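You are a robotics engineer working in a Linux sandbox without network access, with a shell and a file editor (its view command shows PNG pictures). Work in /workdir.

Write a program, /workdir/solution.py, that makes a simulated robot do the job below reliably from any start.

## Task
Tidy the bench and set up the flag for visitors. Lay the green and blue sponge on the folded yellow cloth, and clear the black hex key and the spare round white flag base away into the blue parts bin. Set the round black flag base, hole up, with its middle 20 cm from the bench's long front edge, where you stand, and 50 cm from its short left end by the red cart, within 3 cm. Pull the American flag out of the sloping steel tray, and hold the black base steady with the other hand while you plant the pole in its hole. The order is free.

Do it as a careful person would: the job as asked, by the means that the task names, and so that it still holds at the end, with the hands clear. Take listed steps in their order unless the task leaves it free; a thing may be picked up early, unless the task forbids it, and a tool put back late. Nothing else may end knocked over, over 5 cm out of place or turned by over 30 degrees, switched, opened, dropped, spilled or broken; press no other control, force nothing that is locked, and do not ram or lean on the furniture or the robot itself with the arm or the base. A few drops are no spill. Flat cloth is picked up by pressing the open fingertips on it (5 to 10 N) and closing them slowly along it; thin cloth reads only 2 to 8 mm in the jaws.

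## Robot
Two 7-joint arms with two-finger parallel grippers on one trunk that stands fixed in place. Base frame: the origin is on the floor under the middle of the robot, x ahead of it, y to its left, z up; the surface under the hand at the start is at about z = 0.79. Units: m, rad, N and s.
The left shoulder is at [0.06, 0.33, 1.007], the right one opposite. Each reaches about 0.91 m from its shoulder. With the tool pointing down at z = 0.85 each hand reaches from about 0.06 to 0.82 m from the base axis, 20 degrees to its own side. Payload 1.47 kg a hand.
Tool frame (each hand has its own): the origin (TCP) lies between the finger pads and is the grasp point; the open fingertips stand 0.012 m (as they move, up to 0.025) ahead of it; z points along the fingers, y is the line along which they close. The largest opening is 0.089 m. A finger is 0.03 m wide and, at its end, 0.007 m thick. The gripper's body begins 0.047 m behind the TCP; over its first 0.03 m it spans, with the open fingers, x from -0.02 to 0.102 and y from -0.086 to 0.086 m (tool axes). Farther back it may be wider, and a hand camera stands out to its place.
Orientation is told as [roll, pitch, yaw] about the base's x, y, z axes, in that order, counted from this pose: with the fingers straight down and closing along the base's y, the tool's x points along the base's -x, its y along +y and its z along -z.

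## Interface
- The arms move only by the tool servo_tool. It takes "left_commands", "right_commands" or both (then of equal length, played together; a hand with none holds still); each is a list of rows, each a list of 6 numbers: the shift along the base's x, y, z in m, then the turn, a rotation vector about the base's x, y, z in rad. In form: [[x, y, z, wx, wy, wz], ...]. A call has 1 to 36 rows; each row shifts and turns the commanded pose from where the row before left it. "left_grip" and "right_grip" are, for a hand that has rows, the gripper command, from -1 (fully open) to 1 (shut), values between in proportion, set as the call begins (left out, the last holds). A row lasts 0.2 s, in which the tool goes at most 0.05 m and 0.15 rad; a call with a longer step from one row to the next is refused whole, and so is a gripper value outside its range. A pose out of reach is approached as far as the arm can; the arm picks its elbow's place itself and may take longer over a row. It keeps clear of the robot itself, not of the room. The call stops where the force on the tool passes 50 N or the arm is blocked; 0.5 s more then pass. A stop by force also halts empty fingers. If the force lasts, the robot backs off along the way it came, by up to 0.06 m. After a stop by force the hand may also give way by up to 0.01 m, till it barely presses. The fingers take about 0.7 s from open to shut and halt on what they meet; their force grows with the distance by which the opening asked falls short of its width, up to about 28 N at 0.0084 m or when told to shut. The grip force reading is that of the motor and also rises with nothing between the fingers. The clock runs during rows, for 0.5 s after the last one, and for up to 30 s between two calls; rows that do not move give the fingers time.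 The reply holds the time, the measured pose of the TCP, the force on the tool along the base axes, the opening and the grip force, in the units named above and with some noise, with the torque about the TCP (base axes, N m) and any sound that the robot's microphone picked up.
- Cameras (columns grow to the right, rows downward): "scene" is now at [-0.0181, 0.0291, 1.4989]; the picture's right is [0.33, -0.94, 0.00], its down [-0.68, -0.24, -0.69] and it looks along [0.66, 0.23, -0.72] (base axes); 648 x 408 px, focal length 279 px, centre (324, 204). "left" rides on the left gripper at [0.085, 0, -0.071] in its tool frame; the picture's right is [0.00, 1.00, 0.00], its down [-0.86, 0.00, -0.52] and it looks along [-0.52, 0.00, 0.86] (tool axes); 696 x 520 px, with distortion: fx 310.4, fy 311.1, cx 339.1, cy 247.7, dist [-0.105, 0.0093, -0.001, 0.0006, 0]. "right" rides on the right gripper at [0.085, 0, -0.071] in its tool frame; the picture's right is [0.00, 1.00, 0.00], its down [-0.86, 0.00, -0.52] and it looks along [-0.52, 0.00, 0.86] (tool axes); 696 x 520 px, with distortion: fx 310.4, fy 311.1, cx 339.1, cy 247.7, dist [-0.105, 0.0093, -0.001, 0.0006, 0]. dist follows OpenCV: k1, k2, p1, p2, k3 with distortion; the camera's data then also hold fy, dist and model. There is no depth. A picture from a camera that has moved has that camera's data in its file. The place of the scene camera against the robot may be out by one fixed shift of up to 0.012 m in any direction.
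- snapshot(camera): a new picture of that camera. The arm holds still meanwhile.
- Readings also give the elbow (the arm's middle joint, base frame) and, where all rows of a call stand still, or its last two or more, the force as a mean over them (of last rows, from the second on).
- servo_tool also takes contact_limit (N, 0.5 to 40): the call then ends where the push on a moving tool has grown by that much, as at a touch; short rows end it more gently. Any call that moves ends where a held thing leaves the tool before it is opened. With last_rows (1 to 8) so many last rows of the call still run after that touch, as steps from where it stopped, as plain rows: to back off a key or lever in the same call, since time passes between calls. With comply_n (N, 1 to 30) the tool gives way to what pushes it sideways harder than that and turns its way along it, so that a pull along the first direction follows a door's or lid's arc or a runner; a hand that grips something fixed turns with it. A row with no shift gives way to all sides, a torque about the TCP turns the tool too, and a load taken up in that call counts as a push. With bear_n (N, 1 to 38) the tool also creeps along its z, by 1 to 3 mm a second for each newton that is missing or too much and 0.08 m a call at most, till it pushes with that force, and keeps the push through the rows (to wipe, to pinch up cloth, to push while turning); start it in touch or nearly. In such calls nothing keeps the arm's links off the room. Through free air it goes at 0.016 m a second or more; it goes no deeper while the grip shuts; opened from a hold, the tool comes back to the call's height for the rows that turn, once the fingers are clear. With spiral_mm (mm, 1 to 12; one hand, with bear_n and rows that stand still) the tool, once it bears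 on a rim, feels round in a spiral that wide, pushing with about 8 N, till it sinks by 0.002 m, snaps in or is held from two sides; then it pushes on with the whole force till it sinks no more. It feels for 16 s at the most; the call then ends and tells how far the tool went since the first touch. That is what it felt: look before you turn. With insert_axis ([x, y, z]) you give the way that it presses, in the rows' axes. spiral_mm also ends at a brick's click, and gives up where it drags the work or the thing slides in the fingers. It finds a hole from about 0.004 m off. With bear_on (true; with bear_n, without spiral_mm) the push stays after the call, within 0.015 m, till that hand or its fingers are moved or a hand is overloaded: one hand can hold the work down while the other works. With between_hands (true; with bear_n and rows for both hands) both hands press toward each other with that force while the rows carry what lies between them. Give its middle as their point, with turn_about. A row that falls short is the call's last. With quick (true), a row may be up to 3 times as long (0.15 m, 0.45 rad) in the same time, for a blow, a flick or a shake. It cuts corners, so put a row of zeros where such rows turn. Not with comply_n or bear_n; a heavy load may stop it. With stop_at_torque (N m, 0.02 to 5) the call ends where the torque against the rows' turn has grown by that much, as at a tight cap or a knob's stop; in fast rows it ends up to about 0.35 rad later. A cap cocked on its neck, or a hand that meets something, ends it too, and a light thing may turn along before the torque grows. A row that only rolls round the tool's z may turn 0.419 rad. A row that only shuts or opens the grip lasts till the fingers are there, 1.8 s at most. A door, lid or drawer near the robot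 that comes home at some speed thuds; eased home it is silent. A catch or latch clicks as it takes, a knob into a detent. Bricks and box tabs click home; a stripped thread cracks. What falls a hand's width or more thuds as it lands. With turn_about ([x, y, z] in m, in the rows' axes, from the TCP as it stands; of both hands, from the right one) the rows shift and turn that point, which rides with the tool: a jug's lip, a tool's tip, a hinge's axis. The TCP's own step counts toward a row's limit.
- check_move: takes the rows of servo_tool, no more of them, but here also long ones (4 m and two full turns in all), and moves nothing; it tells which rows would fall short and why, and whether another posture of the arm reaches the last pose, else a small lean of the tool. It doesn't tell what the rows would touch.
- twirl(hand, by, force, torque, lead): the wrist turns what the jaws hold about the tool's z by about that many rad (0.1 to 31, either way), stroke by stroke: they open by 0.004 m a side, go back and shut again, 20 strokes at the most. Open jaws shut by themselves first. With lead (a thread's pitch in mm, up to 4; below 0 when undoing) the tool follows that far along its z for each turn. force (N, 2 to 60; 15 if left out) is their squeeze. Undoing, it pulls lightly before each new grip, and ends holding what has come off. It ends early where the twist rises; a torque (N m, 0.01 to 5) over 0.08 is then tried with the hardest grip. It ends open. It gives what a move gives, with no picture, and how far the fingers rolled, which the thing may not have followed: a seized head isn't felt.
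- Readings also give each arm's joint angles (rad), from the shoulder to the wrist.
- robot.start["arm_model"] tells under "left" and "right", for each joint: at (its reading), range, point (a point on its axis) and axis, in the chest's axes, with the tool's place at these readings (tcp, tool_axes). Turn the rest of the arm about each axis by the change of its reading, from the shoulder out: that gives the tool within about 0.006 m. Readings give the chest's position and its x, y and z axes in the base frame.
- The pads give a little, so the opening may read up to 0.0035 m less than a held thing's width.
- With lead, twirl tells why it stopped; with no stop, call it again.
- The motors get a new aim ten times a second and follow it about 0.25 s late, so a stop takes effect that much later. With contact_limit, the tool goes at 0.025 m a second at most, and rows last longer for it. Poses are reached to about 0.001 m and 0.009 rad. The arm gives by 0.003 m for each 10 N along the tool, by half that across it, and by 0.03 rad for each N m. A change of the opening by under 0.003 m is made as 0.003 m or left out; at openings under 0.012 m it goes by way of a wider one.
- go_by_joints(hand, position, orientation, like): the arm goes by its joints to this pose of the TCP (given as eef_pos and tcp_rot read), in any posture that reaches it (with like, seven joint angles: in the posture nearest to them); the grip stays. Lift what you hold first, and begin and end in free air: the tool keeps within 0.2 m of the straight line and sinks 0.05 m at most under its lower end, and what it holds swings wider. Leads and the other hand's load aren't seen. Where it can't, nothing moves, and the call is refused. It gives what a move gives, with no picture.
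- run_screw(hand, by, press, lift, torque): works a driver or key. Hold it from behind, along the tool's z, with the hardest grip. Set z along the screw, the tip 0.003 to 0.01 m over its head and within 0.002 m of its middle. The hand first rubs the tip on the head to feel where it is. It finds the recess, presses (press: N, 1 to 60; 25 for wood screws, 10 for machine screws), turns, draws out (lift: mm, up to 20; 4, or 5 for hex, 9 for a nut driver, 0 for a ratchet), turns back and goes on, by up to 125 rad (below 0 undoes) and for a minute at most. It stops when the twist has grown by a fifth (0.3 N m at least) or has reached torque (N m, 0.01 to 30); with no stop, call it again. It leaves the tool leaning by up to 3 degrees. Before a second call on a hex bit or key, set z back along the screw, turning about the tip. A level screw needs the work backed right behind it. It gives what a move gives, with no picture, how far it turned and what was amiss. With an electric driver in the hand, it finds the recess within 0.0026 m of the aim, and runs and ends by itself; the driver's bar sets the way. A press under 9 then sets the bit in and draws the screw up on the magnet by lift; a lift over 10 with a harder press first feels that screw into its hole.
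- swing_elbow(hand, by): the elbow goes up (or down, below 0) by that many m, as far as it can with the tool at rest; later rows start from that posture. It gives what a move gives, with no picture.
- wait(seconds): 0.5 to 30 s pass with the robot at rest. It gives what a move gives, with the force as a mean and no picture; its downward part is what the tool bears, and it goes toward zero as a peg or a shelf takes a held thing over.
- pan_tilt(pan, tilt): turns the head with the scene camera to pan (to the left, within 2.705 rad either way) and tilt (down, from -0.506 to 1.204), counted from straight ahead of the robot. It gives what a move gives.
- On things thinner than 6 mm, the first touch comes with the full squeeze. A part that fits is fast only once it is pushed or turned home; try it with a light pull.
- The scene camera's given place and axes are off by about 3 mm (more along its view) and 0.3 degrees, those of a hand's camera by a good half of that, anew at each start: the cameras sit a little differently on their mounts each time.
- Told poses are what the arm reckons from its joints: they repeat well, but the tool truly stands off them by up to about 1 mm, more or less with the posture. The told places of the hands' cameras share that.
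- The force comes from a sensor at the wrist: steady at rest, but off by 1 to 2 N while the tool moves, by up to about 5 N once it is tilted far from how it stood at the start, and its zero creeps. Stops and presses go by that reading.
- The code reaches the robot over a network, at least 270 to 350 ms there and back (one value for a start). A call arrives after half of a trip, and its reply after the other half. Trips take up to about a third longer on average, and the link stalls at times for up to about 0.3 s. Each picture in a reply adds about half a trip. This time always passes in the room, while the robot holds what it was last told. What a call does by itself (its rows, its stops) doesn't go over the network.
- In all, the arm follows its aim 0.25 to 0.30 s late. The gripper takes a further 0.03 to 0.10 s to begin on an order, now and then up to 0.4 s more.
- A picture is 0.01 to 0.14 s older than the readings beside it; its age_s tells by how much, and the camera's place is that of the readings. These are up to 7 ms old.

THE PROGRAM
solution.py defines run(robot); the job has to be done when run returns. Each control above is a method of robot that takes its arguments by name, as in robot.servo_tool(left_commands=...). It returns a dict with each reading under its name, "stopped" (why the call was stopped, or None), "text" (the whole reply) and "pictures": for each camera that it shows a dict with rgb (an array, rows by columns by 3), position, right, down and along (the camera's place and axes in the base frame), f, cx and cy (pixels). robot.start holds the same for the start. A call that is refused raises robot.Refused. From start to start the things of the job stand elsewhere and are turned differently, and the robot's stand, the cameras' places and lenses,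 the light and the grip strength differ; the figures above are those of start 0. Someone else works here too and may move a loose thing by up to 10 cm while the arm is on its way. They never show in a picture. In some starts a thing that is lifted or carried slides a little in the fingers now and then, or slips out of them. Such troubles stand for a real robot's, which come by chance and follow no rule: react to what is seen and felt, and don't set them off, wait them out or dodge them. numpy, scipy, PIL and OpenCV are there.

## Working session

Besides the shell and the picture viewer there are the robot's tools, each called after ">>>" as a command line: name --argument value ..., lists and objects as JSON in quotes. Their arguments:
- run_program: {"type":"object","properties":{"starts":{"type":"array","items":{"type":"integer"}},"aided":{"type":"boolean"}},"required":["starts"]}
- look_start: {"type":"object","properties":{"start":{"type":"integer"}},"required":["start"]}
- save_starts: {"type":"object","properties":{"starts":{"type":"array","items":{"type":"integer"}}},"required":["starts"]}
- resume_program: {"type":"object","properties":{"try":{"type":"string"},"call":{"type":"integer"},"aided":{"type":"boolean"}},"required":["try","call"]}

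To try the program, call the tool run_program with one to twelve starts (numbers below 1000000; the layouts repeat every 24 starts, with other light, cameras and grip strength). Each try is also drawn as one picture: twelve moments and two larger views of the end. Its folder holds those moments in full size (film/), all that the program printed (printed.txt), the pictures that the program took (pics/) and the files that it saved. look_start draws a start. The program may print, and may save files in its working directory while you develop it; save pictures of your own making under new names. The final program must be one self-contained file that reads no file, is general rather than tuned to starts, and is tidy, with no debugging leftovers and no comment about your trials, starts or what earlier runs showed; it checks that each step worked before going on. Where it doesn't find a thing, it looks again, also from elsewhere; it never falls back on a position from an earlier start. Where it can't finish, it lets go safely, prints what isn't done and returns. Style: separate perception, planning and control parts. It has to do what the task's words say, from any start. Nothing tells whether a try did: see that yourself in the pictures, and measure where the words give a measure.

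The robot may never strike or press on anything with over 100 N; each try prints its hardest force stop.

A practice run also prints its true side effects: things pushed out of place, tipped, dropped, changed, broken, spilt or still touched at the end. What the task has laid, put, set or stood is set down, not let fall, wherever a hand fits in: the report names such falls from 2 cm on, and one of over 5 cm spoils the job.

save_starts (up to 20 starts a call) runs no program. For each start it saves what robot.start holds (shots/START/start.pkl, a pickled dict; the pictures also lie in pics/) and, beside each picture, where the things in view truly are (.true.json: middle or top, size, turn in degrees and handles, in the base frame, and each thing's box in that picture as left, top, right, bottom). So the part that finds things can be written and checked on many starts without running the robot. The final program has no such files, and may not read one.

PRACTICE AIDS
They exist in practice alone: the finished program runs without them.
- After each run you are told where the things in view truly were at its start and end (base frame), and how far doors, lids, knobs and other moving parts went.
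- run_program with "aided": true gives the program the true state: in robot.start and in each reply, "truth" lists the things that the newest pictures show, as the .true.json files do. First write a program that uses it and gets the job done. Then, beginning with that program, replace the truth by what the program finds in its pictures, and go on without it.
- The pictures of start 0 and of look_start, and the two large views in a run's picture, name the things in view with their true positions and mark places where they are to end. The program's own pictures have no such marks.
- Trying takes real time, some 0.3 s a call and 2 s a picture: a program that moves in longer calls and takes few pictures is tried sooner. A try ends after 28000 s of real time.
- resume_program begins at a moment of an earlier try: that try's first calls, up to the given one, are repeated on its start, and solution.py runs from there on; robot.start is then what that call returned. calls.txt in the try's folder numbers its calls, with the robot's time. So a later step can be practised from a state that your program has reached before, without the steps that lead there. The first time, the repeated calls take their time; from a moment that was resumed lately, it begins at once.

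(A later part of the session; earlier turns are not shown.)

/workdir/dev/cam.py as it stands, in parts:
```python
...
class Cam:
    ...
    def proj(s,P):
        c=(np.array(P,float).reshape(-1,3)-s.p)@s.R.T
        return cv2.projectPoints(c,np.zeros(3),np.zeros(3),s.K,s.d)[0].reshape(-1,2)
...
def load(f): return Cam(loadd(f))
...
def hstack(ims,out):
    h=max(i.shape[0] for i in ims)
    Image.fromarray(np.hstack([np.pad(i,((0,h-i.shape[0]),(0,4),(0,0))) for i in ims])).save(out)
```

View /tmp/a.png

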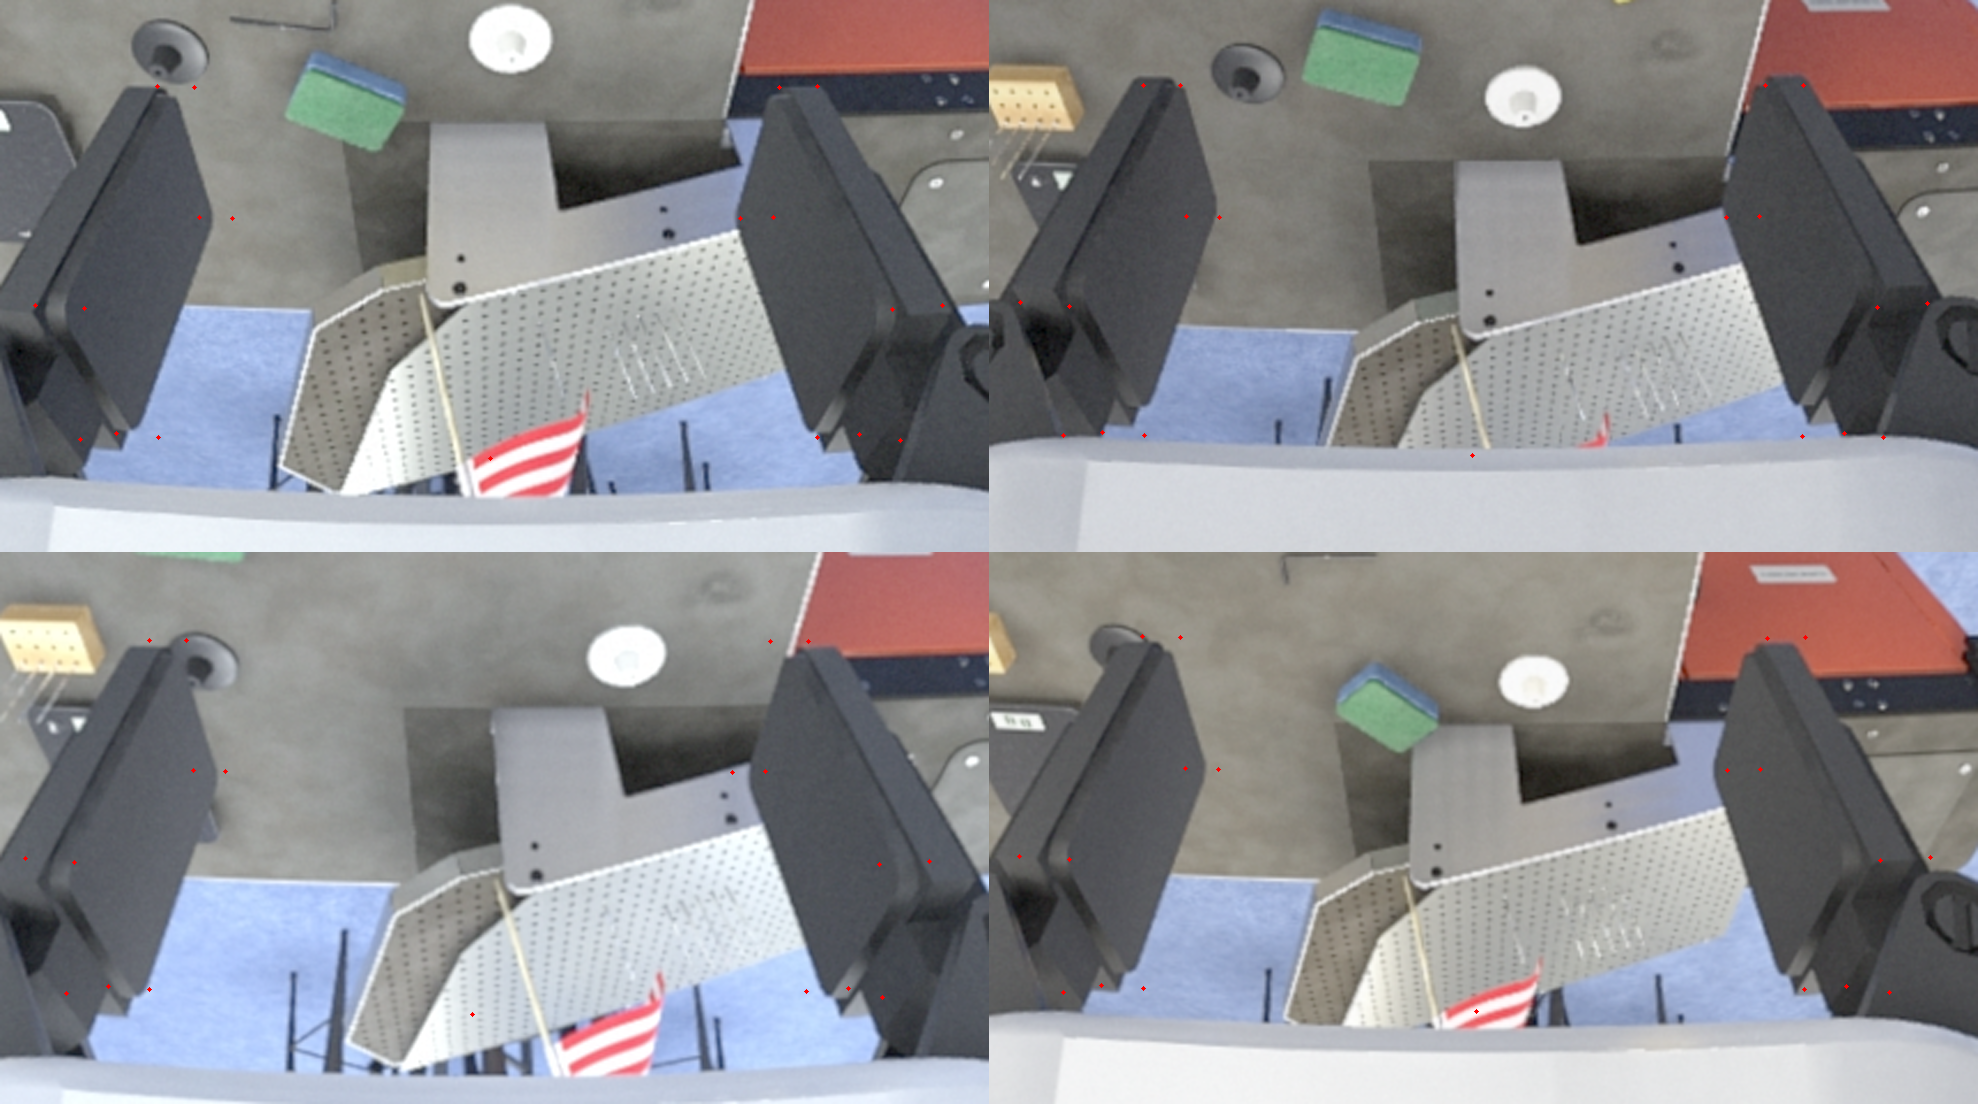

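```bash
cd /workdir/dev; cat > /tmp/o.py <<'EOF'
import sys; sys.path.insert(0,'/workdir/dev')
from cam import *
def ortho(f,c,yaw,z,half,res,step=0.01):
    cam=load(f); g=np.arange(-half,half,res); a,b=np.meshgrid(g,g); cs,sn=np.cos(np.radians(yaw)),np.sin(np.radians(yaw))
    uv=cam.proj(np.c_[(c[0]+a*cs+b*sn).ravel(),(c[1]+a*sn-b*cs).ravel(),np.full(a.size,z)]).reshape(*a.shape,2).astype(np.float32)
    im=cv2.remap(cam.rgb,uv[...,0],uv[...,1],cv2.INTER_CUBIC)
    for v in np.arange(-np.floor(half/step),np.floor(half/step)+1)*step:
        X=min(int((v+half)/res),len(g)-1); im[::5,X]=(255,0,0); im[X,::5]=(255,0,0)
        if round(v/step)%2==0: cv2.putText(im,f'{v*1000:.0f}',(X-12,12),0,.35,(255,255,0)); cv2.putText(im,f'{-v*1000:.0f}',(0,X),0,.35,(255,255,0))
    return im
P='/workdir/runs/002_start0/pics/'
r1=[ortho(P+'012_left',(.361,.103),-3,z,.1,.0004) for z in (.855,.825,.794)]+[ortho(P+'007_left',(.622,.125),82,.793,.06,.00024)]
r2=[ortho(P+'005_left',(.651,.325),0,z,.05,.0002) for z in (.795,.822)]+[ortho('/workdir/shots/0/pics/000_left',(.85,.2),90,z,.25,.001,.025) for z in (.97,1.0)]
Image.fromarray(np.vstack([np.hstack([i[:500,:500] for i in r]) for r in (r1,r2)])).save('/tmp/a.png')
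EOF
python3 /tmp/o.py
```

```text
(no output)
```

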